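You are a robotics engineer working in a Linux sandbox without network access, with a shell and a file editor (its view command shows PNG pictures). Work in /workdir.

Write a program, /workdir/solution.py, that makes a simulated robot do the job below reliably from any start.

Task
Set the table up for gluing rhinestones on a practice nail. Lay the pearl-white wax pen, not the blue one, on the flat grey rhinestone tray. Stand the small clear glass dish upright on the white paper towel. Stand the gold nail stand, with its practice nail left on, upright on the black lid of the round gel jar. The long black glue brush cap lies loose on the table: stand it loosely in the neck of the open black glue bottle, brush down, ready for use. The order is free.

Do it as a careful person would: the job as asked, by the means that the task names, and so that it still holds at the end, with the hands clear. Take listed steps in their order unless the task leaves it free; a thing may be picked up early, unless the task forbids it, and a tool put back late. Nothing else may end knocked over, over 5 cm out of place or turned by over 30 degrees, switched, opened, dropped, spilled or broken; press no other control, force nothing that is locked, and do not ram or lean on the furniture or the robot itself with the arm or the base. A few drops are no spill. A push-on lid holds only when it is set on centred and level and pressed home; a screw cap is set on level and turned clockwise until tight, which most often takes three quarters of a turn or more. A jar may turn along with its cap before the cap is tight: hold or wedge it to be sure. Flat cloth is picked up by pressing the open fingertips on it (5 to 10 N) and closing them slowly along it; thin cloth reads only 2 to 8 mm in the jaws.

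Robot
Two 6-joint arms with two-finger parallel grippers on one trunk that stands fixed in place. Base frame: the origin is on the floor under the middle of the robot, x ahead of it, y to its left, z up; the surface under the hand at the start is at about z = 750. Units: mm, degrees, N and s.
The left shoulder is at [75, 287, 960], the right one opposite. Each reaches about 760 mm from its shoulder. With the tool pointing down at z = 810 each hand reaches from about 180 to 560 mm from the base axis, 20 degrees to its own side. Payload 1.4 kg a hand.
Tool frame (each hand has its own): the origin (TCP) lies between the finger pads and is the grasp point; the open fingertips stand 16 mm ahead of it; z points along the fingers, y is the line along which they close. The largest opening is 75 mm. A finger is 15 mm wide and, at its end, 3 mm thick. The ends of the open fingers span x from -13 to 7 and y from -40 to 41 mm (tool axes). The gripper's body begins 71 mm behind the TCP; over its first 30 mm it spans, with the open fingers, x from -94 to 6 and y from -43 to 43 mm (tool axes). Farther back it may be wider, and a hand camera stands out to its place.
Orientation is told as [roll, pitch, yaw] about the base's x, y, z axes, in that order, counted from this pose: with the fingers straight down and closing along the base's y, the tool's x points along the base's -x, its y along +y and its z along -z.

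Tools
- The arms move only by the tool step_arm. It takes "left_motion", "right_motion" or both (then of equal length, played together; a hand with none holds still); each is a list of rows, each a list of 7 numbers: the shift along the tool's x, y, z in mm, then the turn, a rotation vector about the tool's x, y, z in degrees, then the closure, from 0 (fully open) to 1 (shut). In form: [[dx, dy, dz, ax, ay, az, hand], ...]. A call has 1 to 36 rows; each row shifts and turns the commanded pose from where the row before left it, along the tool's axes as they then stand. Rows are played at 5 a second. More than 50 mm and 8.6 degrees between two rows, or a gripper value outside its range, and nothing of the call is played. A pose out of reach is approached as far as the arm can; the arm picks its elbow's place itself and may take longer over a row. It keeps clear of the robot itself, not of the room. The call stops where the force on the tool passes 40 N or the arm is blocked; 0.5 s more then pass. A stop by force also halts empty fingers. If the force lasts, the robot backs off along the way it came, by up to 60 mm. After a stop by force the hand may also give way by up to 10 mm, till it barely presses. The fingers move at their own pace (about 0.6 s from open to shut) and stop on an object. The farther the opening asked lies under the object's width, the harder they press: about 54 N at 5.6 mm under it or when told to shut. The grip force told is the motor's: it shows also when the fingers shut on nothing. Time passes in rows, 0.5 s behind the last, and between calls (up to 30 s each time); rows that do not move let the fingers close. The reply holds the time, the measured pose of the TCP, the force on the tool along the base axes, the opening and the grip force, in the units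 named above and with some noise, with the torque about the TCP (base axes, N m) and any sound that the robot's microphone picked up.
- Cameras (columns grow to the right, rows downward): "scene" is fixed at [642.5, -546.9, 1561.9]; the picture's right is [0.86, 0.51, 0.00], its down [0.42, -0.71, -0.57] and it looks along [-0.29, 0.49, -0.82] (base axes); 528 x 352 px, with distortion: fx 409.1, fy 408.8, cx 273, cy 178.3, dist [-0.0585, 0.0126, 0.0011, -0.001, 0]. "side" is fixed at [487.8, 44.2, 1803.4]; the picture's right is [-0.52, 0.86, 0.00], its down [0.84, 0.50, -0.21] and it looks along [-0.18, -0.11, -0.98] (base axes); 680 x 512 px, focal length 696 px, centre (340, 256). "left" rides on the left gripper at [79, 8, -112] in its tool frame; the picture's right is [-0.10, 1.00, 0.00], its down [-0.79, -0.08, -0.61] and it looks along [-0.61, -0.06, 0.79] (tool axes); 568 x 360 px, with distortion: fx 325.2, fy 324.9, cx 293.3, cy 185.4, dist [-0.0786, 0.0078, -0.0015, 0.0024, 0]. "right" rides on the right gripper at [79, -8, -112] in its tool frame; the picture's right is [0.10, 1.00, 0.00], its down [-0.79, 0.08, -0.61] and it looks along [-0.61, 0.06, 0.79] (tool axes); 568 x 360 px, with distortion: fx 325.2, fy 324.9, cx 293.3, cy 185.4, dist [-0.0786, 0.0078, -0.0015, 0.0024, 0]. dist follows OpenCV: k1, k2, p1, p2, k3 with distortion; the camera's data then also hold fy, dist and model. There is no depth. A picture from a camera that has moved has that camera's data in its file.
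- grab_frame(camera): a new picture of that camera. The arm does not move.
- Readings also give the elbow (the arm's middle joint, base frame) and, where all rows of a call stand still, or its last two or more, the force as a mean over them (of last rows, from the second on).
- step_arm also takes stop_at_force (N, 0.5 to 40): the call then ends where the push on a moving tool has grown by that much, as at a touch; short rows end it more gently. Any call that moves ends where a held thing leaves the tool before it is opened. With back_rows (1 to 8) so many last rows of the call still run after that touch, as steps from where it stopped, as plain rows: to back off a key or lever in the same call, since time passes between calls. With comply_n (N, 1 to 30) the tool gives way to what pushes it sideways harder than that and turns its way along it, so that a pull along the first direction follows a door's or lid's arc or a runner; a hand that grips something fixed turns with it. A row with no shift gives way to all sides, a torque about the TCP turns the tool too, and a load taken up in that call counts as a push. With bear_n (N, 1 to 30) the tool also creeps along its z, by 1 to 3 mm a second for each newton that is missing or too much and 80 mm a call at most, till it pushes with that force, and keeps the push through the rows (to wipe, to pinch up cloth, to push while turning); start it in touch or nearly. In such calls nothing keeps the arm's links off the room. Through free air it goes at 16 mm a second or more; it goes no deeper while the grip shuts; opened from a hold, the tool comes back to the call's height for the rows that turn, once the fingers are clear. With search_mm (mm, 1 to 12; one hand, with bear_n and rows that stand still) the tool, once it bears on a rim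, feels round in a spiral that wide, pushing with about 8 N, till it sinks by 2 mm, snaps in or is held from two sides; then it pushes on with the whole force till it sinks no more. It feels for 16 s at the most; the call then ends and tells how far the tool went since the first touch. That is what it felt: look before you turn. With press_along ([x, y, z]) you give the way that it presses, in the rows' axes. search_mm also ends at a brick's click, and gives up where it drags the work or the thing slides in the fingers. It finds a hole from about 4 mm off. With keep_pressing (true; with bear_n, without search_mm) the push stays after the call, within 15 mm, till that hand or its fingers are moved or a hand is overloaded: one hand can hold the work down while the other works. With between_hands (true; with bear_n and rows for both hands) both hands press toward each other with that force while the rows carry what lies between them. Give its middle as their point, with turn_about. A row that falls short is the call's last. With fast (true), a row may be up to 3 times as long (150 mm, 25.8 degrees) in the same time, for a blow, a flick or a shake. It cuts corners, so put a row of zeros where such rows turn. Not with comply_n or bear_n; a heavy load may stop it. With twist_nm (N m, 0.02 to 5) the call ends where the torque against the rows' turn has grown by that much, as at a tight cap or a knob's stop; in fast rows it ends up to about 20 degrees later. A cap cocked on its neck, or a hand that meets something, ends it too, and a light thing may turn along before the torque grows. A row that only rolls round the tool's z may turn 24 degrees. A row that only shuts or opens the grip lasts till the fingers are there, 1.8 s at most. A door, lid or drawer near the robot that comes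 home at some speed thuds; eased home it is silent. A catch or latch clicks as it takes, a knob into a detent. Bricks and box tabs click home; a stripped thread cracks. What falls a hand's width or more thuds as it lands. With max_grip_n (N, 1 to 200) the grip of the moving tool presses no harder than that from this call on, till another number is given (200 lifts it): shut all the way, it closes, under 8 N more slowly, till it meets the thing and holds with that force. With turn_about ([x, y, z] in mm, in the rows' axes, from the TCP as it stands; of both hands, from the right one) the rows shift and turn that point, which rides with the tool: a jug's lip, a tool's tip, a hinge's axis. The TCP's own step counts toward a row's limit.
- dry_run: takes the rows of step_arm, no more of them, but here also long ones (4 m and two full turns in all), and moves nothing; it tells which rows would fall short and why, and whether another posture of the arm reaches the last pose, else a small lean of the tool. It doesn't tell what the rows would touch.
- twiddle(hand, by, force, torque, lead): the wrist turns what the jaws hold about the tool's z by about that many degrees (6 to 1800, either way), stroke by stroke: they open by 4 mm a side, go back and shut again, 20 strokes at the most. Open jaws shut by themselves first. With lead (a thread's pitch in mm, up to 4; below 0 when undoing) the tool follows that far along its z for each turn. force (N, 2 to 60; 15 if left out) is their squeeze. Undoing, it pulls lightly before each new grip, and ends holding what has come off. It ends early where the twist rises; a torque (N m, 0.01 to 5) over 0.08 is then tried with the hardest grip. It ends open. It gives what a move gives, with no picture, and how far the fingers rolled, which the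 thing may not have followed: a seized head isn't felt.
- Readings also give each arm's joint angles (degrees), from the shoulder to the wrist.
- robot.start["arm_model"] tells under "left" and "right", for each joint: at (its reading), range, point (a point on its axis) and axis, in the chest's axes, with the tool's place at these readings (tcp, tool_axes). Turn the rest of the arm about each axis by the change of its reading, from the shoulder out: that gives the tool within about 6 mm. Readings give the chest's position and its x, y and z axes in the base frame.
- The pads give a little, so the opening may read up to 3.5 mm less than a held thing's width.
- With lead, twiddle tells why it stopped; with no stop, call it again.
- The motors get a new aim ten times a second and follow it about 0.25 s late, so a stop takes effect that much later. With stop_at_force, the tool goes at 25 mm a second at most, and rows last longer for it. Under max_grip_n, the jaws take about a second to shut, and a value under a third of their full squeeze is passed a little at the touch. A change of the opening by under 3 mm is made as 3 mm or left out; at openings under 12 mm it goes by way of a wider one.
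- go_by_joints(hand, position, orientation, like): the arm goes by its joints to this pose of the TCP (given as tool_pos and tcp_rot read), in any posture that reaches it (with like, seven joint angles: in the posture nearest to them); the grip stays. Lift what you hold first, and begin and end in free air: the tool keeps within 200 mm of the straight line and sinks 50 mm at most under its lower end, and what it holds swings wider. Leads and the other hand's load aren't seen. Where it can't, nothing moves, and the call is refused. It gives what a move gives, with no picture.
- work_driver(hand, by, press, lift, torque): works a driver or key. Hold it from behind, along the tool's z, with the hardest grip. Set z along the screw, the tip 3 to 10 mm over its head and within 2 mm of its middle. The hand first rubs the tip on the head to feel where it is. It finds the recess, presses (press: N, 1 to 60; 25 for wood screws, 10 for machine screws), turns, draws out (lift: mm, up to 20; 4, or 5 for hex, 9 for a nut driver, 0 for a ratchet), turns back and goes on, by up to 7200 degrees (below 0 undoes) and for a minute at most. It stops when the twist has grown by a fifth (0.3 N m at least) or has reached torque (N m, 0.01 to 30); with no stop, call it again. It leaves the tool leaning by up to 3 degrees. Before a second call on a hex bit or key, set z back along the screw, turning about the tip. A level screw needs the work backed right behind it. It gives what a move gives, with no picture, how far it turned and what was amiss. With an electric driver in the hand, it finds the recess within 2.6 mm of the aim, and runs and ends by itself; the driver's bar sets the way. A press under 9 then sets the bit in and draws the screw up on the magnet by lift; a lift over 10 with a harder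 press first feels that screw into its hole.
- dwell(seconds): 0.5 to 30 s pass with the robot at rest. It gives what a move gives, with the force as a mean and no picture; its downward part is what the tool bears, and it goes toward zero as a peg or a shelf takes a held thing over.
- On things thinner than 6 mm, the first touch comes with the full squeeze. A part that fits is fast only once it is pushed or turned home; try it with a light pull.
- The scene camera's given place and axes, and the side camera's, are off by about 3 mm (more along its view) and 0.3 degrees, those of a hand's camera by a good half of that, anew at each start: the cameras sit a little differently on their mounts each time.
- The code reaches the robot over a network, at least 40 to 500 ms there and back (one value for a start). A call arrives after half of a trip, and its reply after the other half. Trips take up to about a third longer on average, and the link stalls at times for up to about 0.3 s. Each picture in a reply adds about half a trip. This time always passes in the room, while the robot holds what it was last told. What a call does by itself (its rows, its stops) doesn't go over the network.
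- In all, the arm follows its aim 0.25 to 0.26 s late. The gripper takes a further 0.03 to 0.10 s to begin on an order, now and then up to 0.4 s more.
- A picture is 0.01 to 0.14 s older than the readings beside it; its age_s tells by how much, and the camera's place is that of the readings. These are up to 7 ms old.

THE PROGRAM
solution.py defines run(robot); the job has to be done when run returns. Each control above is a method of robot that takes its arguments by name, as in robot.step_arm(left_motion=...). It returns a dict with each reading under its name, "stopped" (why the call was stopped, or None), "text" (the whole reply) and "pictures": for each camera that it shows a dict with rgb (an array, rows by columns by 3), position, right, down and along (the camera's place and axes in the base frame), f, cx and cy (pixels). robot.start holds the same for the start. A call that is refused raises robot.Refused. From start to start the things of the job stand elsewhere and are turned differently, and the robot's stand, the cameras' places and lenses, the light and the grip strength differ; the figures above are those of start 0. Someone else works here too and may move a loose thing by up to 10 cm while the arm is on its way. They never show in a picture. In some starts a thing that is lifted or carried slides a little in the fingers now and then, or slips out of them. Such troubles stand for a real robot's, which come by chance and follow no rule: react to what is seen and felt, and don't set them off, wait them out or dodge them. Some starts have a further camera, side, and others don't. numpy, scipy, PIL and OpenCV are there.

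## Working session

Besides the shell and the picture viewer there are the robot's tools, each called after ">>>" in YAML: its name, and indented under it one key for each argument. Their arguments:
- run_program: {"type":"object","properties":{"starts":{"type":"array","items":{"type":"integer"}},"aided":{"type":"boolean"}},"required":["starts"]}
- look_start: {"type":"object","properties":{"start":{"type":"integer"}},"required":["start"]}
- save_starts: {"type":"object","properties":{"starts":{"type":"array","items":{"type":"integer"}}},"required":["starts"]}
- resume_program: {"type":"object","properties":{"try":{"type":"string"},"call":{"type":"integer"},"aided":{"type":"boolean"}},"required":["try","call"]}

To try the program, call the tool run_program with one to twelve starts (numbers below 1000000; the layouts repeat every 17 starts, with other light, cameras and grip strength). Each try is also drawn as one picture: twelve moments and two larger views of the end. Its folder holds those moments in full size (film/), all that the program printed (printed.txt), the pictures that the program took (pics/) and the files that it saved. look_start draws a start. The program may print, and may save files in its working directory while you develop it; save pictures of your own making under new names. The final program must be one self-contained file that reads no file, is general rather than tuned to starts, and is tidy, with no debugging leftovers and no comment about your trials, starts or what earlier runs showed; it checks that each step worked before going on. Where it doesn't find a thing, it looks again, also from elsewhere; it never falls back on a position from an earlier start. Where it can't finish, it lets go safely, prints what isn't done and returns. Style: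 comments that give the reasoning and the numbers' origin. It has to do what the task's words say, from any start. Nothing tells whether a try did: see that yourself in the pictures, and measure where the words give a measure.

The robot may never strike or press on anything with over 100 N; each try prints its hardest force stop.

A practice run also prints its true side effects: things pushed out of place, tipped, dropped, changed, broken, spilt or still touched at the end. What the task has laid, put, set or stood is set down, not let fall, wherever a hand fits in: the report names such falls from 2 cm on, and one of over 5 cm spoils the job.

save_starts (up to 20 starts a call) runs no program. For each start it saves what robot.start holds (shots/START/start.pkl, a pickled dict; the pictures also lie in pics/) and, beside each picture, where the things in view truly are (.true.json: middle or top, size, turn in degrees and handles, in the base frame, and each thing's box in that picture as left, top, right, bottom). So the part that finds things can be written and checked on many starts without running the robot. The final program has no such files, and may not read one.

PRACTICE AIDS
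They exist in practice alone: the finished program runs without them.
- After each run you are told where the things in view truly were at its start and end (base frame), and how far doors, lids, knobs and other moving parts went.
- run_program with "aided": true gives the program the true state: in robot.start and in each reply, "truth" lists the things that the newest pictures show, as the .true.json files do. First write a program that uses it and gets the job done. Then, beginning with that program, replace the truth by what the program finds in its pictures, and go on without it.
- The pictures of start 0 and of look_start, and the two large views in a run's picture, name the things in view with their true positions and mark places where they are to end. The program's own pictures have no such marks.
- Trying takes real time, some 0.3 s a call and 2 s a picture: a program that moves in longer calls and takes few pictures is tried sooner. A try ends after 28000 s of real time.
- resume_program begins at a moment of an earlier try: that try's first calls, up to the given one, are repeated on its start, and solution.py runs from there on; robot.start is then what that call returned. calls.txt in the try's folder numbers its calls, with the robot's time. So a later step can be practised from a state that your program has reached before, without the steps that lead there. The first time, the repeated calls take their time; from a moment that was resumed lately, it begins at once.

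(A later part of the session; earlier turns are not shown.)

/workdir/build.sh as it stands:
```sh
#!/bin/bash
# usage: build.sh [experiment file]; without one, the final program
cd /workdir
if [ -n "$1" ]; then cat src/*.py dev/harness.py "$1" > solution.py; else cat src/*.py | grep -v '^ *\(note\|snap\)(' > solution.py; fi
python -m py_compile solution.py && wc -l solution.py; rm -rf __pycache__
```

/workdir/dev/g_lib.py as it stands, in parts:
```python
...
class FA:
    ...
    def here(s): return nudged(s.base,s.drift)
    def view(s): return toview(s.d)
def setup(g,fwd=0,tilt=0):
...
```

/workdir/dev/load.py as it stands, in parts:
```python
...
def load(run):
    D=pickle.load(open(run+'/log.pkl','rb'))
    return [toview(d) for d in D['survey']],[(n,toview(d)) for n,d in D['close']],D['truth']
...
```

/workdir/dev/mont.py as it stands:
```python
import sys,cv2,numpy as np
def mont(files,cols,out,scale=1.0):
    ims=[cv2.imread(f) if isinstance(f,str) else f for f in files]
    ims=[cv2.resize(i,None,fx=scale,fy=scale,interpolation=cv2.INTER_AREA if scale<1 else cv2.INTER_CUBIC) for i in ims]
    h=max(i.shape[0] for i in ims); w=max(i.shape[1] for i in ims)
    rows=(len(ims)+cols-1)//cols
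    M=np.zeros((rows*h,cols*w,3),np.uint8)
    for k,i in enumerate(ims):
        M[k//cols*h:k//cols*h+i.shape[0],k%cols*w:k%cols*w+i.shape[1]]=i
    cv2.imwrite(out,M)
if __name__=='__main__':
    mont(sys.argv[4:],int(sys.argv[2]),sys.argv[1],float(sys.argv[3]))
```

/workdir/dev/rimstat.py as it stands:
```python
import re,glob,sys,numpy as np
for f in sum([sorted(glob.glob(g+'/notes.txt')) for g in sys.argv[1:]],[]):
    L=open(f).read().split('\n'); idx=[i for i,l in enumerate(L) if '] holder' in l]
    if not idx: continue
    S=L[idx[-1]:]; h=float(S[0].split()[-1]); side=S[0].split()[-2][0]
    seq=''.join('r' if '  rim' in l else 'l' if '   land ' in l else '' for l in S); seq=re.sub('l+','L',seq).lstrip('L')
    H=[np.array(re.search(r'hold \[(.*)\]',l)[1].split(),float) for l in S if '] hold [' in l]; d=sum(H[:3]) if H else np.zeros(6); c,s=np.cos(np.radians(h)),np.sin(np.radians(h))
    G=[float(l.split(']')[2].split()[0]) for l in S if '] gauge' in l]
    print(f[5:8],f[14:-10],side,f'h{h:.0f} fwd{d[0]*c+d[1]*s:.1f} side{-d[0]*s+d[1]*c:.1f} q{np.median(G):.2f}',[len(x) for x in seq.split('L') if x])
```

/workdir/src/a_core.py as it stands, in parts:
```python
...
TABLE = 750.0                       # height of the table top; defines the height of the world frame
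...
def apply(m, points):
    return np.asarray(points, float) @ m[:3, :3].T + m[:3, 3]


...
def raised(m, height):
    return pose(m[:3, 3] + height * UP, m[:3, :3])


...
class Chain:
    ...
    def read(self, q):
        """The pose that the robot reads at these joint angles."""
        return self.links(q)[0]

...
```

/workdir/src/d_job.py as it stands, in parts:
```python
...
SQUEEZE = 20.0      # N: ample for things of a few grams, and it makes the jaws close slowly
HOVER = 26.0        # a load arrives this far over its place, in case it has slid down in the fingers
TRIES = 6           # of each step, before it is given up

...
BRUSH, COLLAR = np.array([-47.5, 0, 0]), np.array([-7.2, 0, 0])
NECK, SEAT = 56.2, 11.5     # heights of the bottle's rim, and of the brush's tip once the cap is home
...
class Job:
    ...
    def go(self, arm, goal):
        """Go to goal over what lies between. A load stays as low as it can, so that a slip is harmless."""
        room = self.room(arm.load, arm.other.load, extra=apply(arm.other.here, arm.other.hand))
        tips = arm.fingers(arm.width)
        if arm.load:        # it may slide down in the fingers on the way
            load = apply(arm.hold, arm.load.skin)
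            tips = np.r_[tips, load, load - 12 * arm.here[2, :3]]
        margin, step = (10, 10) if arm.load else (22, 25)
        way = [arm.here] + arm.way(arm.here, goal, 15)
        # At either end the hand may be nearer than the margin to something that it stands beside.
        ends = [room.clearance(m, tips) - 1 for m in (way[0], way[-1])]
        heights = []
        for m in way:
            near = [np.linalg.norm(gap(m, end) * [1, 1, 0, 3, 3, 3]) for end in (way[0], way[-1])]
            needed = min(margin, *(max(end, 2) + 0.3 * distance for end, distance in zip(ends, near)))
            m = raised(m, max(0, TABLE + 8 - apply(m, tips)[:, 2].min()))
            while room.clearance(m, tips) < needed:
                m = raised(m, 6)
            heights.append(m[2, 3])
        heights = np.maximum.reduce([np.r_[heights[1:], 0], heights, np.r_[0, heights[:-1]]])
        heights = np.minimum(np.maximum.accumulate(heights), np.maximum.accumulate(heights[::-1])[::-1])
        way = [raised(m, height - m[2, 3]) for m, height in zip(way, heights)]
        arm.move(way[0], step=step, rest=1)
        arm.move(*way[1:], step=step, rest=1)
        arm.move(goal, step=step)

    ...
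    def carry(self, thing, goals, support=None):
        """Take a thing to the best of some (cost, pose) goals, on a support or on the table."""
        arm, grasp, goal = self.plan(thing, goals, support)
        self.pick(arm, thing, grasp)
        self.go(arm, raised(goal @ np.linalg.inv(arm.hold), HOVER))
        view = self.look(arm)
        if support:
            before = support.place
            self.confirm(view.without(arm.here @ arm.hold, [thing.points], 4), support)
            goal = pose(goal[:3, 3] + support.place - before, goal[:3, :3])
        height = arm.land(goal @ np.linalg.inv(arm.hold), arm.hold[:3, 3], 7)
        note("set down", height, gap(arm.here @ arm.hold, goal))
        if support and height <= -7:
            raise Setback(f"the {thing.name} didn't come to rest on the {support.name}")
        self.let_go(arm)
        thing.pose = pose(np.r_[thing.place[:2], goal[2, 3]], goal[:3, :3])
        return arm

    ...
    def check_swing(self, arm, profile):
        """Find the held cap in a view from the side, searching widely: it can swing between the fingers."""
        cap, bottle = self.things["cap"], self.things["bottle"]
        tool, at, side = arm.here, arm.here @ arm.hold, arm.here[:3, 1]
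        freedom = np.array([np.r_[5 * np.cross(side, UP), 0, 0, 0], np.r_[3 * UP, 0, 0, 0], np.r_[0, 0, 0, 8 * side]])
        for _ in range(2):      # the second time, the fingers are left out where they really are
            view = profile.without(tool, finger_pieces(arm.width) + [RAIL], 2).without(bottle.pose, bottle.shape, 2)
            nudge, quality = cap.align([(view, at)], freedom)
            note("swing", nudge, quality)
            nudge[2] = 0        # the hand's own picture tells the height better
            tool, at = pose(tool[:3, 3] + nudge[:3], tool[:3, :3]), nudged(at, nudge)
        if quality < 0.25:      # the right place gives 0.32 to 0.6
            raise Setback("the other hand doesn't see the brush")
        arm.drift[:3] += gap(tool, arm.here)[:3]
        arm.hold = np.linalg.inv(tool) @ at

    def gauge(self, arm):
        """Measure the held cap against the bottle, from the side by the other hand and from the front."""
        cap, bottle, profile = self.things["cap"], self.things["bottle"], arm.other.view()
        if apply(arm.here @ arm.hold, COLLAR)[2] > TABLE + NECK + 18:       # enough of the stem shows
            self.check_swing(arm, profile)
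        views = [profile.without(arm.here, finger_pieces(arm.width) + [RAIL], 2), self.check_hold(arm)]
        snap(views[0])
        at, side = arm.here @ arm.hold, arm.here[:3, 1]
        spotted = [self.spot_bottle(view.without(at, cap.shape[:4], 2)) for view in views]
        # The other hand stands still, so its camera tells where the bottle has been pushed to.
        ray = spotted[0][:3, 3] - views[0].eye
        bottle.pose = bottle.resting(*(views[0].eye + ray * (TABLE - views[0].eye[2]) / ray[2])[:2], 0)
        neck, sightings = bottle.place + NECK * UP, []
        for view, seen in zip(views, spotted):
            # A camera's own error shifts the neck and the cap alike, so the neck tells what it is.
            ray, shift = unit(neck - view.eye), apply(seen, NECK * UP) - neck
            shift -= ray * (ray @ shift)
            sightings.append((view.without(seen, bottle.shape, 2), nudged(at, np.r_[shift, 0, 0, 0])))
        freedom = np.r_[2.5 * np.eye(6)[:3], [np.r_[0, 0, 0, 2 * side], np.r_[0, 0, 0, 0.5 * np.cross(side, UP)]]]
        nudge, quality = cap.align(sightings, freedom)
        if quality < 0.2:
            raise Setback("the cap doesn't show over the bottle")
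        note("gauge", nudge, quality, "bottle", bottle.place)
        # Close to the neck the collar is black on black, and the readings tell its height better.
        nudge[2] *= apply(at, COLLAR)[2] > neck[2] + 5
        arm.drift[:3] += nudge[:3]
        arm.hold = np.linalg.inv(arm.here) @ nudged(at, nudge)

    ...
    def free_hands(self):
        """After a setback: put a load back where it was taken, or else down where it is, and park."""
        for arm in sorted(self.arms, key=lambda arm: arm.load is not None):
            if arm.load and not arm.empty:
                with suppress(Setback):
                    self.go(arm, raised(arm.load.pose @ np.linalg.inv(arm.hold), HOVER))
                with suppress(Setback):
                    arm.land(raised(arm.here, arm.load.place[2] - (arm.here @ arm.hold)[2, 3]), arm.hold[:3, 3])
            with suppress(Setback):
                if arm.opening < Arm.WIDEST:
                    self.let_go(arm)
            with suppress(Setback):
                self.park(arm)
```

View /workdir/v/a.png

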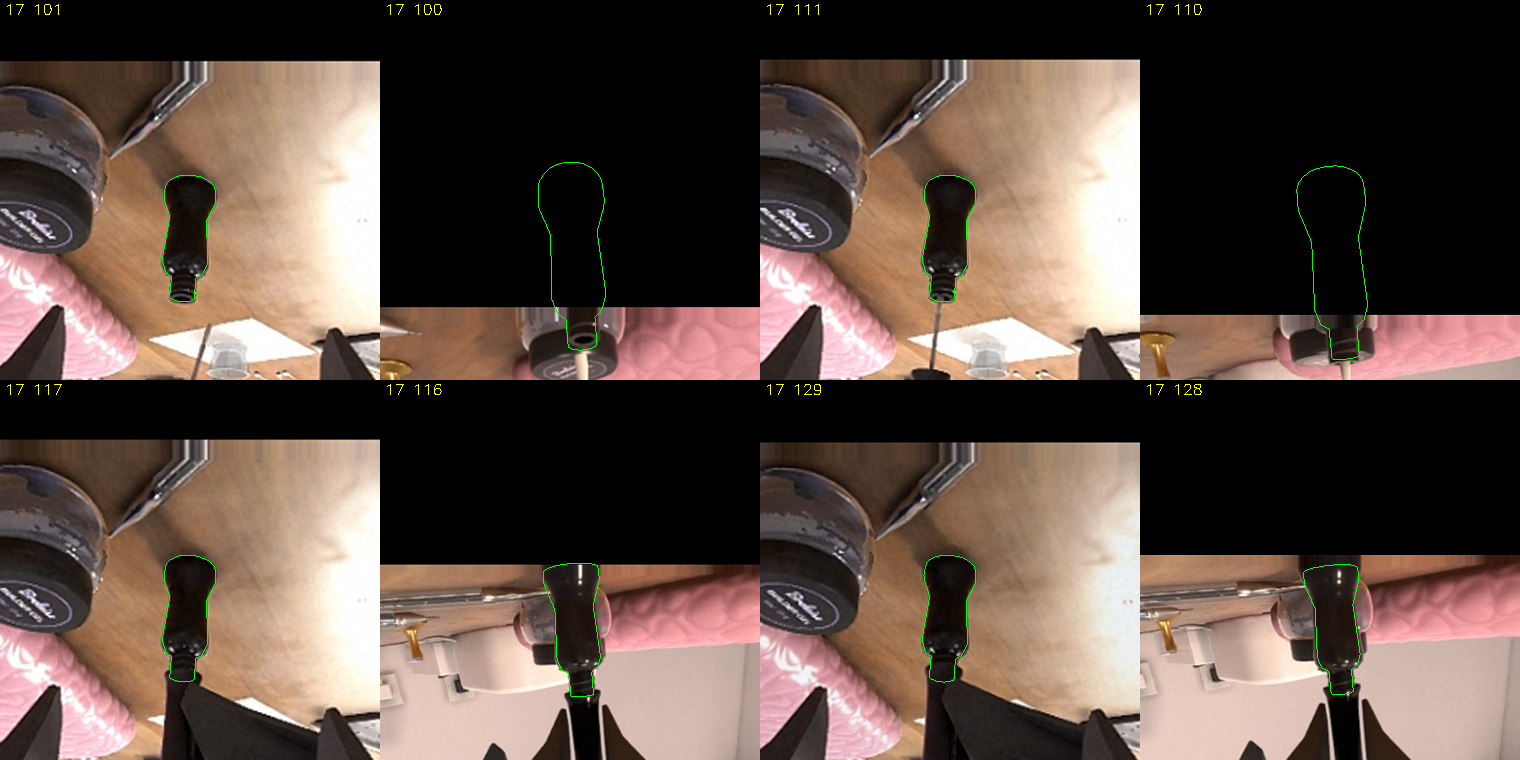

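```bash
cd /workdir; cat dev/g_lib.py dev/t_swing.py dev/load.py; ls -la /tmp/gauges.pkl; nproc
```

```text
exec(open('/workdir/dev/off.py').read())
from multiprocessing import Pool
def note(*a): pass
G=pickle.load(open('/tmp/gauges.pkl','rb'))
class FA:
    def __init__(s,d,side):
        s.d=d; s.base,s.width,_,s.hold=d['arms'][side]; s.drift=np.zeros(6); s.empty=False
    @property
    def here(s): return nudged(s.base,s.drift)
    def view(s): return toview(s.d)
def setup(g,fwd=0,tilt=0):
    job=Job.__new__(Job); job.things={t.name:t for t in make_things()} if not hasattr(setup,'T') else setup.T; setup.T=job.things
    for n,t in job.things.items(): t.pose=g['watcher']['poses'][n]
    arm=FA(g['holder'],g['side']); arm.other=FA(g['watcher'],g['watcher']['side'])
    side=arm.here[:3,1]; at=arm.here@arm.hold
    arm.hold=np.linalg.inv(arm.here)@nudged(at,np.r_[0,0,0,tilt*side])
    if fwd:     # the arm is elsewhere than it is thought to be, and so is its camera
        shift=np.r_[fwd*np.cross(side,UP),0,0,0]; arm.base=nudged(arm.base,shift); arm.d=dict(arm.d,pose=nudged(arm.d['pose'],shift))
    return job,arm
def result(job,arm):
    at=arm.here@arm.hold; b=job.things['bottle'].place; side=arm.here[:3,1]; f=np.cross(side,UP)
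    p=np.array([apply(at,BRUSH),apply(at,COLLAR)])-b
    return np.r_[p@f,p@side]
exec(open('/workdir/dev/g_lib.py').read())
Q=[]
def note(*a):
    if a[0]=='swing': Q.append(a[2])
P=[(0,0),(0,8),(0,-8),(0,14),(0,-14),(7,0),(-7,0),(5,6),(-4,-8)]
def one(g):
    out=[]
    for fwd,tilt in P:
        job,arm=setup(g,fwd,tilt)
        try: job.check_swing(arm,arm.other.view()); out.append(np.r_[result(job,arm),Q[-1]])
        except Setback: out.append(np.r_[np.full(4,np.nan),Q[-1]])
    return np.array(out)
sel=[g for g in G if g['tag'] in sys.argv[1:]]
with Pool(2) as p: R=np.array(p.map(one,sel))
for tag in sys.argv[1:]:
    r=R[[g['tag']==tag for g in sel]]; k=1 if tag=='collar' else 0; e=abs(r[:,:,k]-r[:,:1,k])
    print(tag,len(r),'| good/setback/wrong:',*[f"{p}:{(e[:,i]<1.2).sum()}/{np.isnan(e[:,i]).sum()}/{(e[:,i]>2.5).sum()}" for i,p in enumerate(P)])
    print('  q0',np.sort(r[:,0,4])[:8],'q good',np.percentile(r[...,4][e<1.2],[0,2,10,50]),'q wrong',np.sort(r[...,4][e>2.5]),'q setback',np.sort(r[...,4][np.isnan(e)]))
import sys,pickle,glob,time,os
os.chdir('/workdir')
for f in sorted(glob.glob('src/[a-c]_*.py')): exec(compile(open(f).read(),f,'exec'))
sys.path.insert(0,'dev')
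from mont import mont
np.set_printoptions(precision=2,suppress=True,linewidth=190,sign=' ',floatmode='fixed')
def toview(d):
    v=View.__new__(View); v.__dict__.update(d); v.cache={}; return v
def load(run):
    D=pickle.load(open(run+'/log.pkl','rb'))
    return [toview(d) for d in D['survey']],[(n,toview(d)) for n,d in D['close']],D['truth']
RUNS=sorted(glob.glob('runs/00[78]_start*'),key=lambda r:int(r.split('start')[1]))
def bgr(x): return np.ascontiguousarray(np.clip(x,0,255).astype('u1')[...,::-1])
NAMES=dict(pen='pearl wax pen',tray='rhinestone tray',dish='dappen dish',towel='paper towel',stand='gold nail stand',jar='gel jar lid',cap='glue brush cap',bottle='nail glue bottle')
def overlay(v,t,at,size=130,zoom=2.5):
    c=v.project(at[:3,3]+[0,0,t.points[:,2].mean()]); lo=c-size/2
    im=cv2.warpAffine(v.rgb,np.array([[zoom,0,-lo[0]*zoom],[0,zoom,-lo[1]*zoom]]),(int(size*zoom),)*2,flags=cv2.INTER_CUBIC)[...,::-1].copy()
    for col in t.colours:
        m=stencil(t.pieces,lambda p:(v.project(apply(at,p))-lo)*zoom,im.shape[:2],col)
        cv2.drawContours(im,cv2.findContours(m,cv2.RETR_LIST,cv2.CHAIN_APPROX_NONE)[0],-1,(0,255,0),1)
    return im
-rw-r--r-- 1 agent agent 241851359 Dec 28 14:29 /tmp/gauges.pkl
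2
```

```bash
cd /workdir; cat dev/off.py | head -20; python - <<'E'
import pickle,collections
G=pickle.load(open('/tmp/gauges.pkl','rb'))
print(len(G),collections.Counter(g['tag'] for g in G)); g=G[0]; print(g.keys()); print([ (g['run'],g['tag']) for g in G[:12]]); print(g['holder'].keys()); print(g['holder']['truth'].get('glue brush cap'))
E
```

```text
# offline job from a stored survey
exec(open('/workdir/dev/load.py').read())
for f in sorted(glob.glob('src/d_*.py')): exec(compile(open(f).read(),f,'exec'))
POS=pickle.load(open('dev/poses.pkl','rb'))
def note(*a): print('   ',*[f"{x:.2f}" if isinstance(x,float) else x for x in a])
def snap(*a,**k): pass
class Fake:
    def __init__(s,start): s.start=start
def offline(run):
    D=pickle.load(open(run+'/log.pkl','rb')); job=Job(Fake(D['start']))
    for a in job.arms: a.chain.error=D['errors'][a.side]
    for n,t in job.things.items(): t.pose=POS[run][n][0]
    f=run+'/clutter.npy'
    V=[toview(d) for d in D['survey']]; job.edge=near_edge(V)
    if not os.path.exists(f): np.save(f,clutter(V,job.things.values(),job.edge))
    job.clutter=np.load(f)
    return job
def replay(run,snap=-1):
    D=pickle.load(open(f'runs/{run}/log.pkl','rb')); job=Job(Fake(D['start']))
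    for a in job.arms: a.chain.error=D['errors'][a.side]
128 Counter({'first': 32, 'rim': 32, 'in': 32, 'collar': 32})
dict_keys(['run', 'tag', 'holder', 'watcher', 'side', 'tip'])
[('016/34', 'first'), ('016/34', 'rim'), ('016/34', 'in'), ('016/34', 'collar'), ('016/35', 'first'), ('016/35', 'rim'), ('016/35', 'in'), ('016/35', 'collar'), ('016/36', 'first'), ('016/36', 'rim'), ('016/36', 'in'), ('016/36', 'collar')]
dict_keys(['side', 'q', 'opening', 'mount', 'pose', 'lens', 'rgb', 'clear', 'call', 'truth', 'poses', 'arms'])
{'name': 'glue brush cap', 'centre': [498.0, -58.0, 863.0], 'size': [18.0, 18.0, 95.0], 'yaw': 113.0, 'tilt': 1, 'foot_top_z': [815.0, 911.0]}
```

```bash
cd /workdir; cat > dev/t_z.py <<'E'
exec(open('/workdir/dev/g_lib.py').read())
Q=[]
def note(*a):
    if a[0]=='swing': Q.append(a[1][2])
def one(g):
    job,arm=setup(g); z=(arm.here@arm.hold)[2,3]; tr=g['holder']['truth'].get('glue brush cap')
    t=tr['centre'][2] if tr else np.nan
    try: job.check_swing(arm,arm.other.view()); s=Q[-1]
    except Setback: s=np.nan
    return z-t, z+s-t, t
with Pool(2) as p: R=np.array(p.map(one,G))
np.set_printoptions(precision=1)
for tag in ('first','rim','in','collar'):
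    r=R[[g['tag']==tag for g in G]]
    print(tag,'believed',np.nanmean(r[:,0]).round(1),np.nanstd(r[:,0]).round(1),'side',np.nanmean(r[:,1]).round(1),np.nanstd(r[:,1]).round(1))
    print(' b',r[:,0]); print(' s',r[:,1])
E
python dev/t_z.py
```

```text
first believed -1.6 0.6 side -0.3 0.4
 b [-2.2 -1.3 -1.7 -1.0 -1.6 -1.8 -2.1 -0.7 -1.7 -1.2 -0.3 -1.9 -1.4 -0.2 -1.9 -1.8 -2.5 -1.7 -1.9 -1.7 -2.4 -1.0 -2.7 -0.3 -2.7 -0.8 -2.0 -1.0 -2.1 -1.7 -1.8 -1.7]
 s [-0.1 -0.6 -0.4 -0.6  0.3 -0.9 -0.4 -0.7 -0.8 -0.3 -0.2 -0.0  0.2  0.1 -0.2 -0.2 -0.1 -0.1  0.1  0.2 -0.9 -0.2 -0.3  0.5 -0.5 -0.3 -0.2 -0.0 -1.1 -1.1  0.0 -0.0]
rim believed 0.3 1.3 side -0.3 0.4
 b [-0.6  0.0  0.1 -0.6  3.1 -0.4  0.8 -0.4 -0.8 -0.7  4.3  0.5  0.0 -1.1  2.4  0.2  0.6 -0.4  0.2  0.5  0.6 -1.0 -0.8  2.5  0.7 -0.1 -0.7 -0.3  2.8 -0.5 -0.2 -0.7]
 s [-0.3  0.0 -0.7 -0.3  0.5 -0.9 -0.0 -0.1  0.1 -0.1  0.1  0.2  0.3 -0.2 -0.1 -0.1 -0.6 -0.8 -0.4  0.1 -1.1  0.3 -0.6 -0.2 -1.1 -0.3 -0.0 -0.6 -0.7 -0.2 -0.6 -1.0]
in believed -0.1 1.4 side -0.3 0.6
 b [-1.0 -0.4 -0.6 -0.6  2.8 -0.6 -0.4 -1.2 -1.1 -0.8  4.0 -0.2 -1.0 -0.8  2.5  0.9  0.5  0.1 -0.3 -0.6 -1.9 -0.9 -1.2  1.3  0.8 -1.5 -2.3  0.3  2.5 -1.1 -1.2 -0.4]
 s [ 0.2  0.4 -1.0 -0.5  0.4 -1.0 -0.1 -0.7 -0.1 -0.9 -0.3 -0.0 -1.2 -0.5  0.5 -1.1  0.0  0.3 -0.3  0.6  0.2  0.6 -1.3 -0.1 -1.1 -0.5 -1.5 -0.6 -0.3  0.2 -1.1 -0.3]
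collar believed -0.2 0.8 side -0.9 0.9
 b [-0.8 -0.5 -0.2 -0.8  1.2  1.2  1.6 -0.2 -0.4 -0.4  0.3 -0.6 -0.4 -0.6 -1.1 -0.7 -0.8 -0.1  0.6 -1.0  1.2 -0.5 -0.6 -0.7 -0.1  1.3 -0.7 -2.5  0.1 -0.2  0.5 -0.3]
 s [-1.3 -0.8 -0.9 -2.6  0.3  1.1 -0.3 -0.1 -0.3 -1.8 -0.6 -1.1 -1.8  0.1 -1.7 -2.1 -1.3 -0.7 -0.2 -1.5  0.5 -0.5 -1.9  0.3 -1.5  0.1 -2.3 -0.9 -2.3 -1.2 -0.1 -1.4]
```

```bash
cd /workdir; python - <<'E'
import re
p='src/d_job.py'; s=open(p).read()
def rep(a,b,n=1):
    global s
    assert s.count(a)==n,(a,s.count(a)); s=s.replace(a,b)
rep('''HOVER = 26.0        # a load arrives this far over its place, in case it has slid down in the fingers
''','''# How far a load may sink in the fingers and still be held: if the stand's foot gets away, the jaws
# may catch it higher up. A load arrives higher over its place than that by HOVER.
SLIDE = {"pen": 12, "dish": 12, "stand": 22, "cap": 12}
HOVER = 14.0
''')
rep('''            tips = np.r_[tips, load, load - 12 * arm.here[2, :3]]''','''            tips = np.r_[tips, load, load - SLIDE[arm.load.name] * arm.here[2, :3]]''')
rep('''raised(goal @ np.linalg.inv(arm.hold), HOVER))''','''raised(goal @ np.linalg.inv(arm.hold), SLIDE[thing.name] + HOVER))''')
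rep('''raised(arm.load.pose @ np.linalg.inv(arm.hold), HOVER))''','''raised(arm.load.pose @ np.linalg.inv(arm.hold), SLIDE[arm.load.name] + HOVER))''')
rep('''            nudge[2] = 0        # the hand's own picture tells the height better
''','')
rep('''        if apply(arm.here @ arm.hold, COLLAR)[2] > TABLE + NECK + 18:       # enough of the stem shows
''','''        over = apply(arm.here @ arm.hold, COLLAR)[2] - TABLE - NECK
        if over > 18:       # enough of the stem shows
''')
rep('''        # Close to the neck the collar is black on black, and the readings tell its height better.
        nudge[2] *= apply(at, COLLAR)[2] > neck[2] + 5
''','''        # Higher up, the side view has told the height better; lower down, the collar is black on black.
        nudge[2] *= 5 < over <= 18
''')
open(p,'w').write(s)
E
sed -n 14,26p src/d_job.py; python dev/t_swing.py first rim in; ./build.sh dev/e9.py
```

```text
# What each thing is to rest on, and how high its origin then lies over the table.
PLACES = {"dish": ("towel", 1.5), "pen": ("tray", 13.0), "stand": ("jar", 45.0), "cap": ("bottle", 59.0)}

# How each is gripped: its width, the opening to come at it with, the height of the fingertips over
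# its underside and their place along it. Only the dish is tall enough to be held without touching
# the table; the stand is held by its foot, since the nail would come off. The cap is held far up
# its handle, which leaves the table clear for the fingers when it is turned.
GRIPS = {"pen": (10, 30, 0, 0), "dish": (42, 66, 10, 0), "stand": (32, 52, 0, 0), "cap": (18, 36, 0, 18)}
SQUEEZE = 20.0      # N: ample for things of a few grams, and it makes the jaws close slowly
# How far a load may sink in the fingers and still be held: if the stand's foot gets away, the jaws
# may catch it higher up. A load arrives higher over its place than that by HOVER.
SLIDE = {"pen": 12, "dish": 12, "stand": 22, "cap": 12}
HOVER = 14.0
first 32 | good/setback/wrong: (0, 0):32/0/0 (0, 8):32/0/0 (0, -8):32/0/0 (0, 14):32/0/0 (0, -14):32/0/0 (7, 0):32/0/0 (-7, 0):32/0/0 (5, 6):32/0/0 (-4, -8):32/0/0
  q0 [ 0.36  0.40  0.41  0.41  0.43  0.43  0.44  0.44] q good [ 0.32  0.35  0.40  0.51] q wrong [] q setback []
rim 32 | good/setback/wrong: (0, 0):32/0/0 (0, 8):32/0/0 (0, -8):32/0/0 (0, 14):32/0/0 (0, -14):32/0/0 (7, 0):32/0/0 (-7, 0):32/0/0 (5, 6):32/0/0 (-4, -8):32/0/0
  q0 [ 0.37  0.40  0.41  0.42  0.43  0.44  0.45  0.46] q good [ 0.34  0.37  0.41  0.51] q wrong [] q setback []
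in 32 | good/setback/wrong: (0, 0):32/0/0 (0, 8):32/0/0 (0, -8):32/0/0 (0, 14):32/0/0 (0, -14):31/0/1 (7, 0):32/0/0 (-7, 0):32/0/0 (5, 6):32/0/0 (-4, -8):32/0/0
  q0 [ 0.41  0.42  0.42  0.47  0.47  0.48  0.49  0.49] q good [ 0.32  0.39  0.42  0.50] q wrong [ 0.47] q setback []
1576 solution.py
```

>>> run_program:
  starts: [2017,38,44]
  aided: true

```text
start 2017: the program ran to its end; ended at 1018 s after 616 calls; force stops 0; side effects: none; picture: runs/025_start2017/film.png
truly, at the start (base frame, mm): pearl wax pen middle [385.0, -17.0, 755.0], turned 8.0 degrees; rhinestone tray middle [448.0, 139.0, 754.0], turned 106.0 degrees; dappen dish middle [471.0, 227.0, 764.0], turned 87.0 degrees; paper towel middle [569.0, 111.0, 751.0], its own corners [[606.0, 181.0, 750.0], [606.0, 181.0, 751.0], [641.0, 77.0, 751.0], [641.0, 77.0, 750.0]], 53% lying open; gold nail stand middle [500.0, -370.0, 768.0], turned 90.0 degrees; gel jar lid middle [546.0, -234.0, 789.0], turned 90.0 degrees; glue brush cap middle [468.0, -70.0, 759.0], turned 90.0 degrees; nail glue bottle middle [511.0, -141.0, 778.0], turned -145.0 degrees; primer brush cap middle [433.0, -275.0, 787.0], turned 98.0 degrees; nail drill handpiece middle [365.0, 197.0, 766.0], turned 90.0 degrees; cotton swab middle [386.0, -279.0, 752.0], turned -168.0 degrees; primer bottle middle [433.0, -275.0, 774.0], turned 98.0 degrees; handpiece cradle middle [365.0, 200.0, 761.0], turned 90.0 degrees; liner brush middle [474.0, -219.0, 755.0], turned 23.0 degrees; blue wax pen middle [433.0, -294.0, 756.0], turned -173.0 degrees; sanding band middle [365.0, 281.0, 766.0], turned to -0.0 degrees (shut 0.0, open 360.0)
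truly, at the end (base frame, mm): pearl wax pen middle [449.0, 138.0, 763.0], turned -59.0 degrees; rhinestone tray middle [448.0, 139.0, 754.0], turned 106.0 degrees; dappen dish middle [569.0, 109.0, 765.0], turned 1.0 degrees; paper towel middle [569.0, 111.0, 751.0], its own corners [[606.0, 181.0, 750.0], [606.0, 181.0, 751.0], [641.0, 77.0, 751.0], [641.0, 77.0, 750.0]], 53% lying open; gold nail stand middle [549.0, -235.0, 813.0], turned 75.0 degrees; gel jar lid middle [546.0, -234.0, 789.0], turned 90.0 degrees; glue brush cap middle [511.0, -140.0, 810.0], turned 34.0 degrees; nail glue bottle middle [511.0, -140.0, 778.0], turned -145.0 degrees; sanding band middle [365.0, 281.0, 766.0], turned to -0.0 degrees (shut 0.0, open 360.0); primer brush cap middle [433.0, -275.0, 787.0], turned 98.0 degrees; direction slider middle [403.0, -490.0, 825.0], slid to 0.0 (shut 0.0, open 14.0); cotton swab middle [386.0, -279.0, 752.0], turned -168.0 degrees; nail drill handpiece middle [365.0, 197.0, 766.0], turned 90.0 degrees; handpiece cradle middle [365.0, 200.0, 761.0], turned 90.0 degrees; cherry brush cap middle [465.0, 335.0, 789.0], turned 76.0 degrees; primer bottle middle [433.0, -275.0, 774.0], turned 98.0 degrees
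truly, parts that move: sanding band turns from 0 (shut) to 360 (open) degrees: -0 at the start, -0 to -0 on the way, -0 at the end; direction slider slides from 0 (shut) to 14 (open) mm: 0 at the start, 0 to 0 on the way, 0 at the end; drill power switch turns from -13 (shut) to 13 (open) degrees: -13 at the start, -13 to -13 on the way, -13 at the end; clamp lamp switch turns from -13 (shut) to 13 (open) degrees: 13 at the start, 13 to 13 on the way, 13 at the end; speed dial turns from 0 (shut) to 270 (open) degrees: 0 at the start, 0 to 0 on the way, 0 at the end; rhinestone box lid turns from 0 (shut) to 115 (open) degrees: -0 at the start, -0 to -0 on the way, -0 at the end
Done: the dish is on the towel.
Done: the pen is on the tray.
Done: the stand is on the jar.
Done: the cap is on the bottle.
real 1076 cpu 152 calls 616

start 38: the program ran to its end; ended at 1001 s after 604 calls; force stops 0; side effects: none; picture: runs/025_start38/film.png
truly, at the start (base frame, mm): pearl wax pen middle [397.0, 3.0, 755.0], turned 178.0 degrees; rhinestone tray middle [394.0, 97.0, 754.0], turned -108.0 degrees; dappen dish middle [385.0, 194.0, 764.0], turned -101.0 degrees; paper towel middle [519.0, 111.0, 751.0], its own corners [[556.0, 181.0, 750.0], [556.0, 181.0, 751.0], [591.0, 77.0, 751.0], [591.0, 77.0, 750.0]], 53% lying open; gold nail stand middle [450.0, -370.0, 768.0], turned 90.0 degrees; gel jar lid middle [496.0, -234.0, 789.0], turned 90.0 degrees; glue brush cap middle [418.0, -70.0, 759.0], turned 90.0 degrees; nail glue bottle middle [470.0, -141.0, 778.0], turned 149.0 degrees; primer brush cap middle [383.0, -275.0, 787.0], turned 98.0 degrees; nail drill handpiece middle [315.0, 197.0, 766.0], turned 90.0 degrees; primer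 bottle middle [383.0, -275.0, 774.0], turned 98.0 degrees; handpiece cradle middle [315.0, 200.0, 761.0], turned 90.0 degrees; liner brush middle [424.0, -219.0, 755.0], turned 23.0 degrees; cotton swab middle [336.0, -279.0, 752.0], turned -168.0 degrees; blue wax pen middle [383.0, -294.0, 756.0], turned -173.0 degrees; sanding band middle [315.0, 281.0, 766.0], turned to -0.0 degrees (shut 0.0, open 360.0)
truly, at the end (base frame, mm): pearl wax pen middle [397.0, 100.0, 763.0], turned 72.0 degrees; rhinestone tray middle [394.0, 98.0, 754.0], turned -108.0 degrees; dappen dish middle [517.0, 109.0, 765.0], turned 110.0 degrees; paper towel middle [519.0, 111.0, 751.0], its own corners [[556.0, 181.0, 750.0], [555.0, 181.0, 751.0], [591.0, 77.0, 751.0], [591.0, 77.0, 750.0]], 53% lying open; gold nail stand middle [499.0, -235.0, 813.0], turned 75.0 degrees; gel jar lid middle [496.0, -234.0, 789.0], turned 90.0 degrees; glue brush cap middle [470.0, -142.0, 810.0], turned 56.0 degrees; nail glue bottle middle [470.0, -142.0, 778.0], turned 149.0 degrees; sanding band middle [315.0, 281.0, 766.0], turned to -0.0 degrees (shut 0.0, open 360.0); primer brush cap middle [383.0, -275.0, 787.0], turned 98.0 degrees; cherry brush cap middle [415.0, 335.0, 789.0], turned 76.0 degrees; direction slider middle [353.0, -490.0, 825.0], slid to 0.0 (shut 0.0, open 14.0); cotton swab middle [336.0, -279.0, 752.0], turned -168.0 degrees; rose brush cap middle [423.0, 385.0, 789.0], turned 84.0 degrees; primer bottle middle [383.0, -275.0, 774.0], turned 98.0 degrees; blue wax pen middle [383.0, -294.0, 756.0], turned -173.0 degrees
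truly, parts that move: sanding band turns from 0 (shut) to 360 (open) degrees: -0 at the start, -0 to -0 on the way, -0 at the end; direction slider slides from 0 (shut) to 14 (open) mm: 0 at the start, 0 to 0 on the way, 0 at the end; drill power switch turns from -13 (shut) to 13 (open) degrees: -13 at the start, -13 to -13 on the way, -13 at the end; speed dial turns from 0 (shut) to 270 (open) degrees: 0 at the start, 0 to 0 on the way, 0 at the end; rhinestone box lid turns from 0 (shut) to 115 (open) degrees: -0 at the start, -0 to -0 on the way, -0 at the end; clamp lamp switch turns from -13 (shut) to 13 (open) degrees: 13 at the start, 13 to 13 on the way, 13 at the end
Done: the dish is on the towel.
Done: the pen is on the tray.
Done: the stand is on the jar.
Done: the cap is on the bottle.
real 1018 cpu 148 calls 604

start 44: the program ran to its end; ended at 1093 s after 606 calls; force stops 0; side effects: none; picture: runs/025_start44/film.png
truly, at the start (base frame, mm): pearl wax pen middle [342.0, -89.0, 755.0], turned -12.0 degrees; rhinestone tray middle [376.0, 110.0, 754.0], turned 162.0 degrees; dappen dish middle [344.0, 399.0, 764.0], turned -7.0 degrees; paper towel middle [519.0, 160.0, 751.0], its own corners [[556.0, 231.0, 750.0], [556.0, 231.0, 751.0], [591.0, 127.0, 751.0], [591.0, 127.0, 750.0]], 53% lying open; gold nail stand middle [450.0, -320.0, 768.0], turned 90.0 degrees; gel jar lid middle [496.0, -184.0, 789.0], turned 90.0 degrees; glue brush cap middle [417.0, -20.0, 759.0], turned 90.0 degrees; nail glue bottle middle [477.0, -102.0, 778.0], turned 55.0 degrees; primer brush cap middle [383.0, -225.0, 787.0], turned 98.0 degrees; primer bottle middle [383.0, -225.0, 774.0], turned 98.0 degrees; nail drill handpiece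 middle [315.0, 247.0, 766.0], turned 90.0 degrees; cotton swab middle [336.0, -229.0, 752.0], turned -168.0 degrees; liner brush middle [424.0, -169.0, 755.0], turned 23.0 degrees; handpiece cradle middle [315.0, 250.0, 761.0], turned 90.0 degrees; blue wax pen middle [383.0, -244.0, 756.0], turned -173.0 degrees; builder gel jar middle [496.0, -184.0, 770.0], turned 90.0 degrees
truly, at the end (base frame, mm): pearl wax pen middle [382.0, 112.0, 763.0], turned -3.0 degrees; rhinestone tray middle [377.0, 110.0, 754.0], turned 162.0 degrees; dappen dish middle [518.0, 159.0, 765.0], turned -18.0 degrees; paper towel middle [519.0, 160.0, 751.0], its own corners [[556.0, 231.0, 750.0], [556.0, 231.0, 751.0], [591.0, 127.0, 751.0], [591.0, 127.0, 750.0]], 53% lying open; gold nail stand middle [499.0, -185.0, 813.0], turned 75.0 degrees; gel jar lid middle [496.0, -184.0, 789.0], turned 90.0 degrees; glue brush cap middle [477.0, -103.0, 810.0], turned 55.0 degrees; nail glue bottle middle [477.0, -103.0, 778.0], turned 55.0 degrees; sanding band middle [315.0, 331.0, 766.0], turned to -0.0 degrees (shut 0.0, open 360.0); direction slider middle [353.0, -440.0, 825.0], slid to 0.0 (shut 0.0, open 14.0); nail drill handpiece middle [315.0, 247.0, 766.0], turned 90.0 degrees; handpiece cradle middle [315.0, 250.0, 761.0], turned 90.0 degrees; drill power switch middle [393.0, -432.0, 822.0], turned to -13.0 degrees (shut -13.0, open 13.0); cherry brush cap middle [415.0, 385.0, 789.0], turned 76.0 degrees; primer brush cap middle [383.0, -225.0, 787.0], turned 98.0 degrees; cotton swab middle [336.0, -229.0, 752.0], turned -168.0 degrees
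truly, parts that move: sanding band turns from 0 (shut) to 360 (open) degrees: -0 at the start, -0 to -0 on the way, -0 at the end; direction slider slides from 0 (shut) to 14 (open) mm: 0 at the start, 0 to 0 on the way, 0 at the end; drill power switch turns from -13 (shut) to 13 (open) degrees: -13 at the start, -13 to -13 on the way, -13 at the end; speed dial turns from 0 (shut) to 270 (open) degrees: 0 at the start, 0 to 0 on the way, 0 at the end; rhinestone box lid turns from 0 (shut) to 115 (open) degrees: -0 at the start, -0 to -0 on the way, -0 at the end
Done: the dish is on the towel.
Done: the pen is on the tray.
Done: the stand is on the jar.
Done: the cap is on the bottle.
real 1083 cpu 146 calls 606
```

```bash
cd /workdir; python dev/rimstat.py 'runs/025_*' 'runs/024_*'; for r in runs/025_*; do echo $r; awk '/holder/{f=1} f' $r/notes.txt | grep "swing\|inside\|seated\|   rim" | awk '/swing/{n++; if(n%2==0) next} {print}' | cut -c1-70 | tail -22; done
```

```text
025 2017 l h-45 fwd2.1 side-0.7 q0.45 [6, 4, 2, 5]
025 38 l h-45 fwd4.7 side-0.1 q0.49 [6, 6]
025 44 l h-45 fwd-0.3 side2.4 q0.52 [12, 4]
024 1000 l h-45 fwd0.6 side1.1 q0.64 [3, 2, 3, 3, 10]
024 2017 l h-45 fwd6.5 side-0.8 q0.42 [6, 5, 12]
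024 2032 l h-15 fwd-0.1 side2.6 q0.58 [5, 6]
024 2034 l h-45 fwd-0.0 side-0.6 q0.55 [11, 5]
runs/025_start2017
[485|88] swing [ 0.2 -0.2  0.1  0.1  0.1 -0.0] 0.57
[486|90]    rim [ 0.6 -0.2 -0.9 -1.1 -1.1 -0.1]
[491|90] swing [-0.1  0.1 -1.0  0.2  0.2 -0.0] 0.59
[492|92]    rim [ 1.4 -1.4  5.6 -0.5 -0.5 -0.0]
[494|92] swing [-0.1  0.1  1.1  0.1  0.1 -0.0] 0.59
[495|94]    rim [ 1.7 -1.5  2.1 -0.6 -0.6  0.2]
[497|94] swing [ 0.1 -0.1  0.3  0.1  0.1 -0.0] 0.56
[498|96]    rim [ 0.5 -0.8 -1.1 -0.5 -0.3  0.2]
[500|96] swing [-0.4  0.4 -0.2  0.2  0.2 -0.0] 0.51
[501|98]    rim [-0.2 -0.1 -2.9 -0.3 -0.3  0.1]
[506|98] swing [ 0.4 -0.4  1.0  0.0  0.0 -0.0] 0.54
[507|100]    rim [-1.0  0.9 -3.9  0.5  0.2 -0.1]
[509|100] swing [ 0.1 -0.1 -0.1  0.2  0.2 -0.0] 0.55
[510|102]    rim [-0.2  0.3 -2.7  0.4 -0.1 -0.1]
[521|102] swing [ 0.2 -0.2  0.2 -0.3 -0.3  0.0] 0.53
[522|104] inside [ 0.7 -2.1  2.8 -0.3 -0.1  0.1]
[530|106]    rim [ -0.3  -0.4 -11.3   0.2   0.1   0.1]
[533|108]    rim [ 0.2 -0.7 -3.9  0.3  0.1  0.1]
[536|110]    rim [ 0.5 -0.8 -1.1  0.1 -0.2  0.1]
[539|112]    rim [ 0.3 -0.5 -1.0  0.2 -0.0  0.1]
[542|114]    rim [ 0.1 -0.2 -0.2  0.1  0.0  0.1]
[543|114] seated
runs/025_start38
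[477|78] swing [ 2.3 -2.3 -0.2  5.3  5.2  0.1] 0.48
[478|80]    rim [ 4.7 -3.5 -5.4 -5.2 -5.8  0.1]
[480|80] swing [ 0.2 -0.2  0.4 -0.0 -0.0 -0.0] 0.54
[481|82]    rim [ 4.1  0.9  0.0 -3.8 -4.0 -0.2]
[483|82] swing [-0.3  0.3  0.4 -0.0 -0.0 -0.0] 0.54
[484|84]    rim [ 2.2  2.0 -0.4 -2.3 -2.6 -0.2]
[486|84] swing [-0.1  0.1 -0.3  0.1  0.1  0.0] 0.53
[487|86]    rim [ 2.1  1.3  0.0 -2.1 -2.5  0.0]
[489|86] swing [ 0.1 -0.1 -0.0 -0.0 -0.0 -0.0] 0.53
[490|88]    rim [ 1.2 -0.4 -0.7 -1.4 -1.8 -0.1]
[492|88] swing [ 0.0 -0.0 -0.3  0.0  0.0  0.0] 0.50
[493|90]    rim [ 0.4 -0.0 -1.2 -1.1 -1.2  0.1]
[504|90] swing [ 0.3 -0.3  1.1 -0.1 -0.1 -0.0] 0.44
[505|92] inside [-1.4 -0.0 -0.4  0.3  0.2  0.3]
[514|94]    rim [ -1.5   0.1 -10.3   0.6   0.2   0.2]
[517|96]    rim [-0.3 -1.3 -2.8  0.2 -0.1  0.1]
[520|98]    rim [ 0.1 -1.5 -1.0  0.1 -0.1  0.1]
[523|100]    rim [ 0.0 -1.2 -0.8  0.2  0.1  0.1]
[526|102]    rim [-0.6 -0.8 -0.6  0.1  0.0 -0.1]
[529|104]    rim [ 0.0  0.0 -0.6  0.1  0.2 -0.1]
[531|104] seated
runs/025_start44
[483|88]    rim [ 0.9  0.5 -0.0 -0.3  0.1 -0.2]
[485|88] swing [ 0.1 -0.1  0.3  0.1  0.1 -0.0] 0.46
[486|90]    rim [ 1.7 -0.1  0.5 -0.4 -0.2 -0.2]
[488|90] swing [-0.1  0.1 -0.3  0.2  0.2 -0.0] 0.48
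[489|92]    rim [ 2.2  0.7  0.5 -0.3 -0.3  0.1]
[491|92] swing [-0.2  0.2  0.3  0.1  0.1 -0.0] 0.47
[492|94]    rim [ 1.3  1.0 -1.4 -0.3 -0.3  0.1]
[494|94] swing [ 0.0 -0.0  0.0  0.1  0.1 -0.0] 0.46
[495|96]    rim [ 0.5  1.4 -2.5 -0.2 -0.0  0.1]
[497|96] swing [-0.2  0.2 -0.1  0.1  0.1 -0.0] 0.46
[498|98]    rim [ 0.1  1.4 -2.6  0.0  0.1  0.1]
[500|98] swing [-0.1  0.1  0.3  0.1  0.1 -0.0] 0.42
[501|100]    rim [-0.8  0.5 -3.0  0.0  0.0  0.0]
[503|100] swing [ 0.4 -0.4 -0.1  0.1  0.1 -0.0] 0.43
[504|102]    rim [-0.4 -0.1 -2.5  0.1 -0.1  0.0]
[512|102] swing [ 0.3 -0.3  1.3 -0.0 -0.0  0.0] 0.41
[513|104] inside [ 0.3 -1.5 -1.1 -0.5 -0.4  0.2]
[522|106]    rim [-1.2 -0.5 -9.5  0.1  0.1  0.1]
[525|108]    rim [-0.8 -0.7 -4.4 -0.4 -0.3 -0.0]
[528|110]    rim [-0.3 -0.6 -2.0 -0.2 -0.1  0.1]
[531|112]    rim [-0.1 -0.4 -0.9 -0.3  0.0  0.1]
[533|112] seated
```

```bash
cd /workdir; ./build.sh; awk 'length>120' solution.py; cp solution.py /tmp/final_v4.py; python -m pyflakes solution.py 2>&1 | head; grep -n "note(\|snap(" solution.py | head
```

```text
1515 solution.py
python3.13: No module named pyflakes
```

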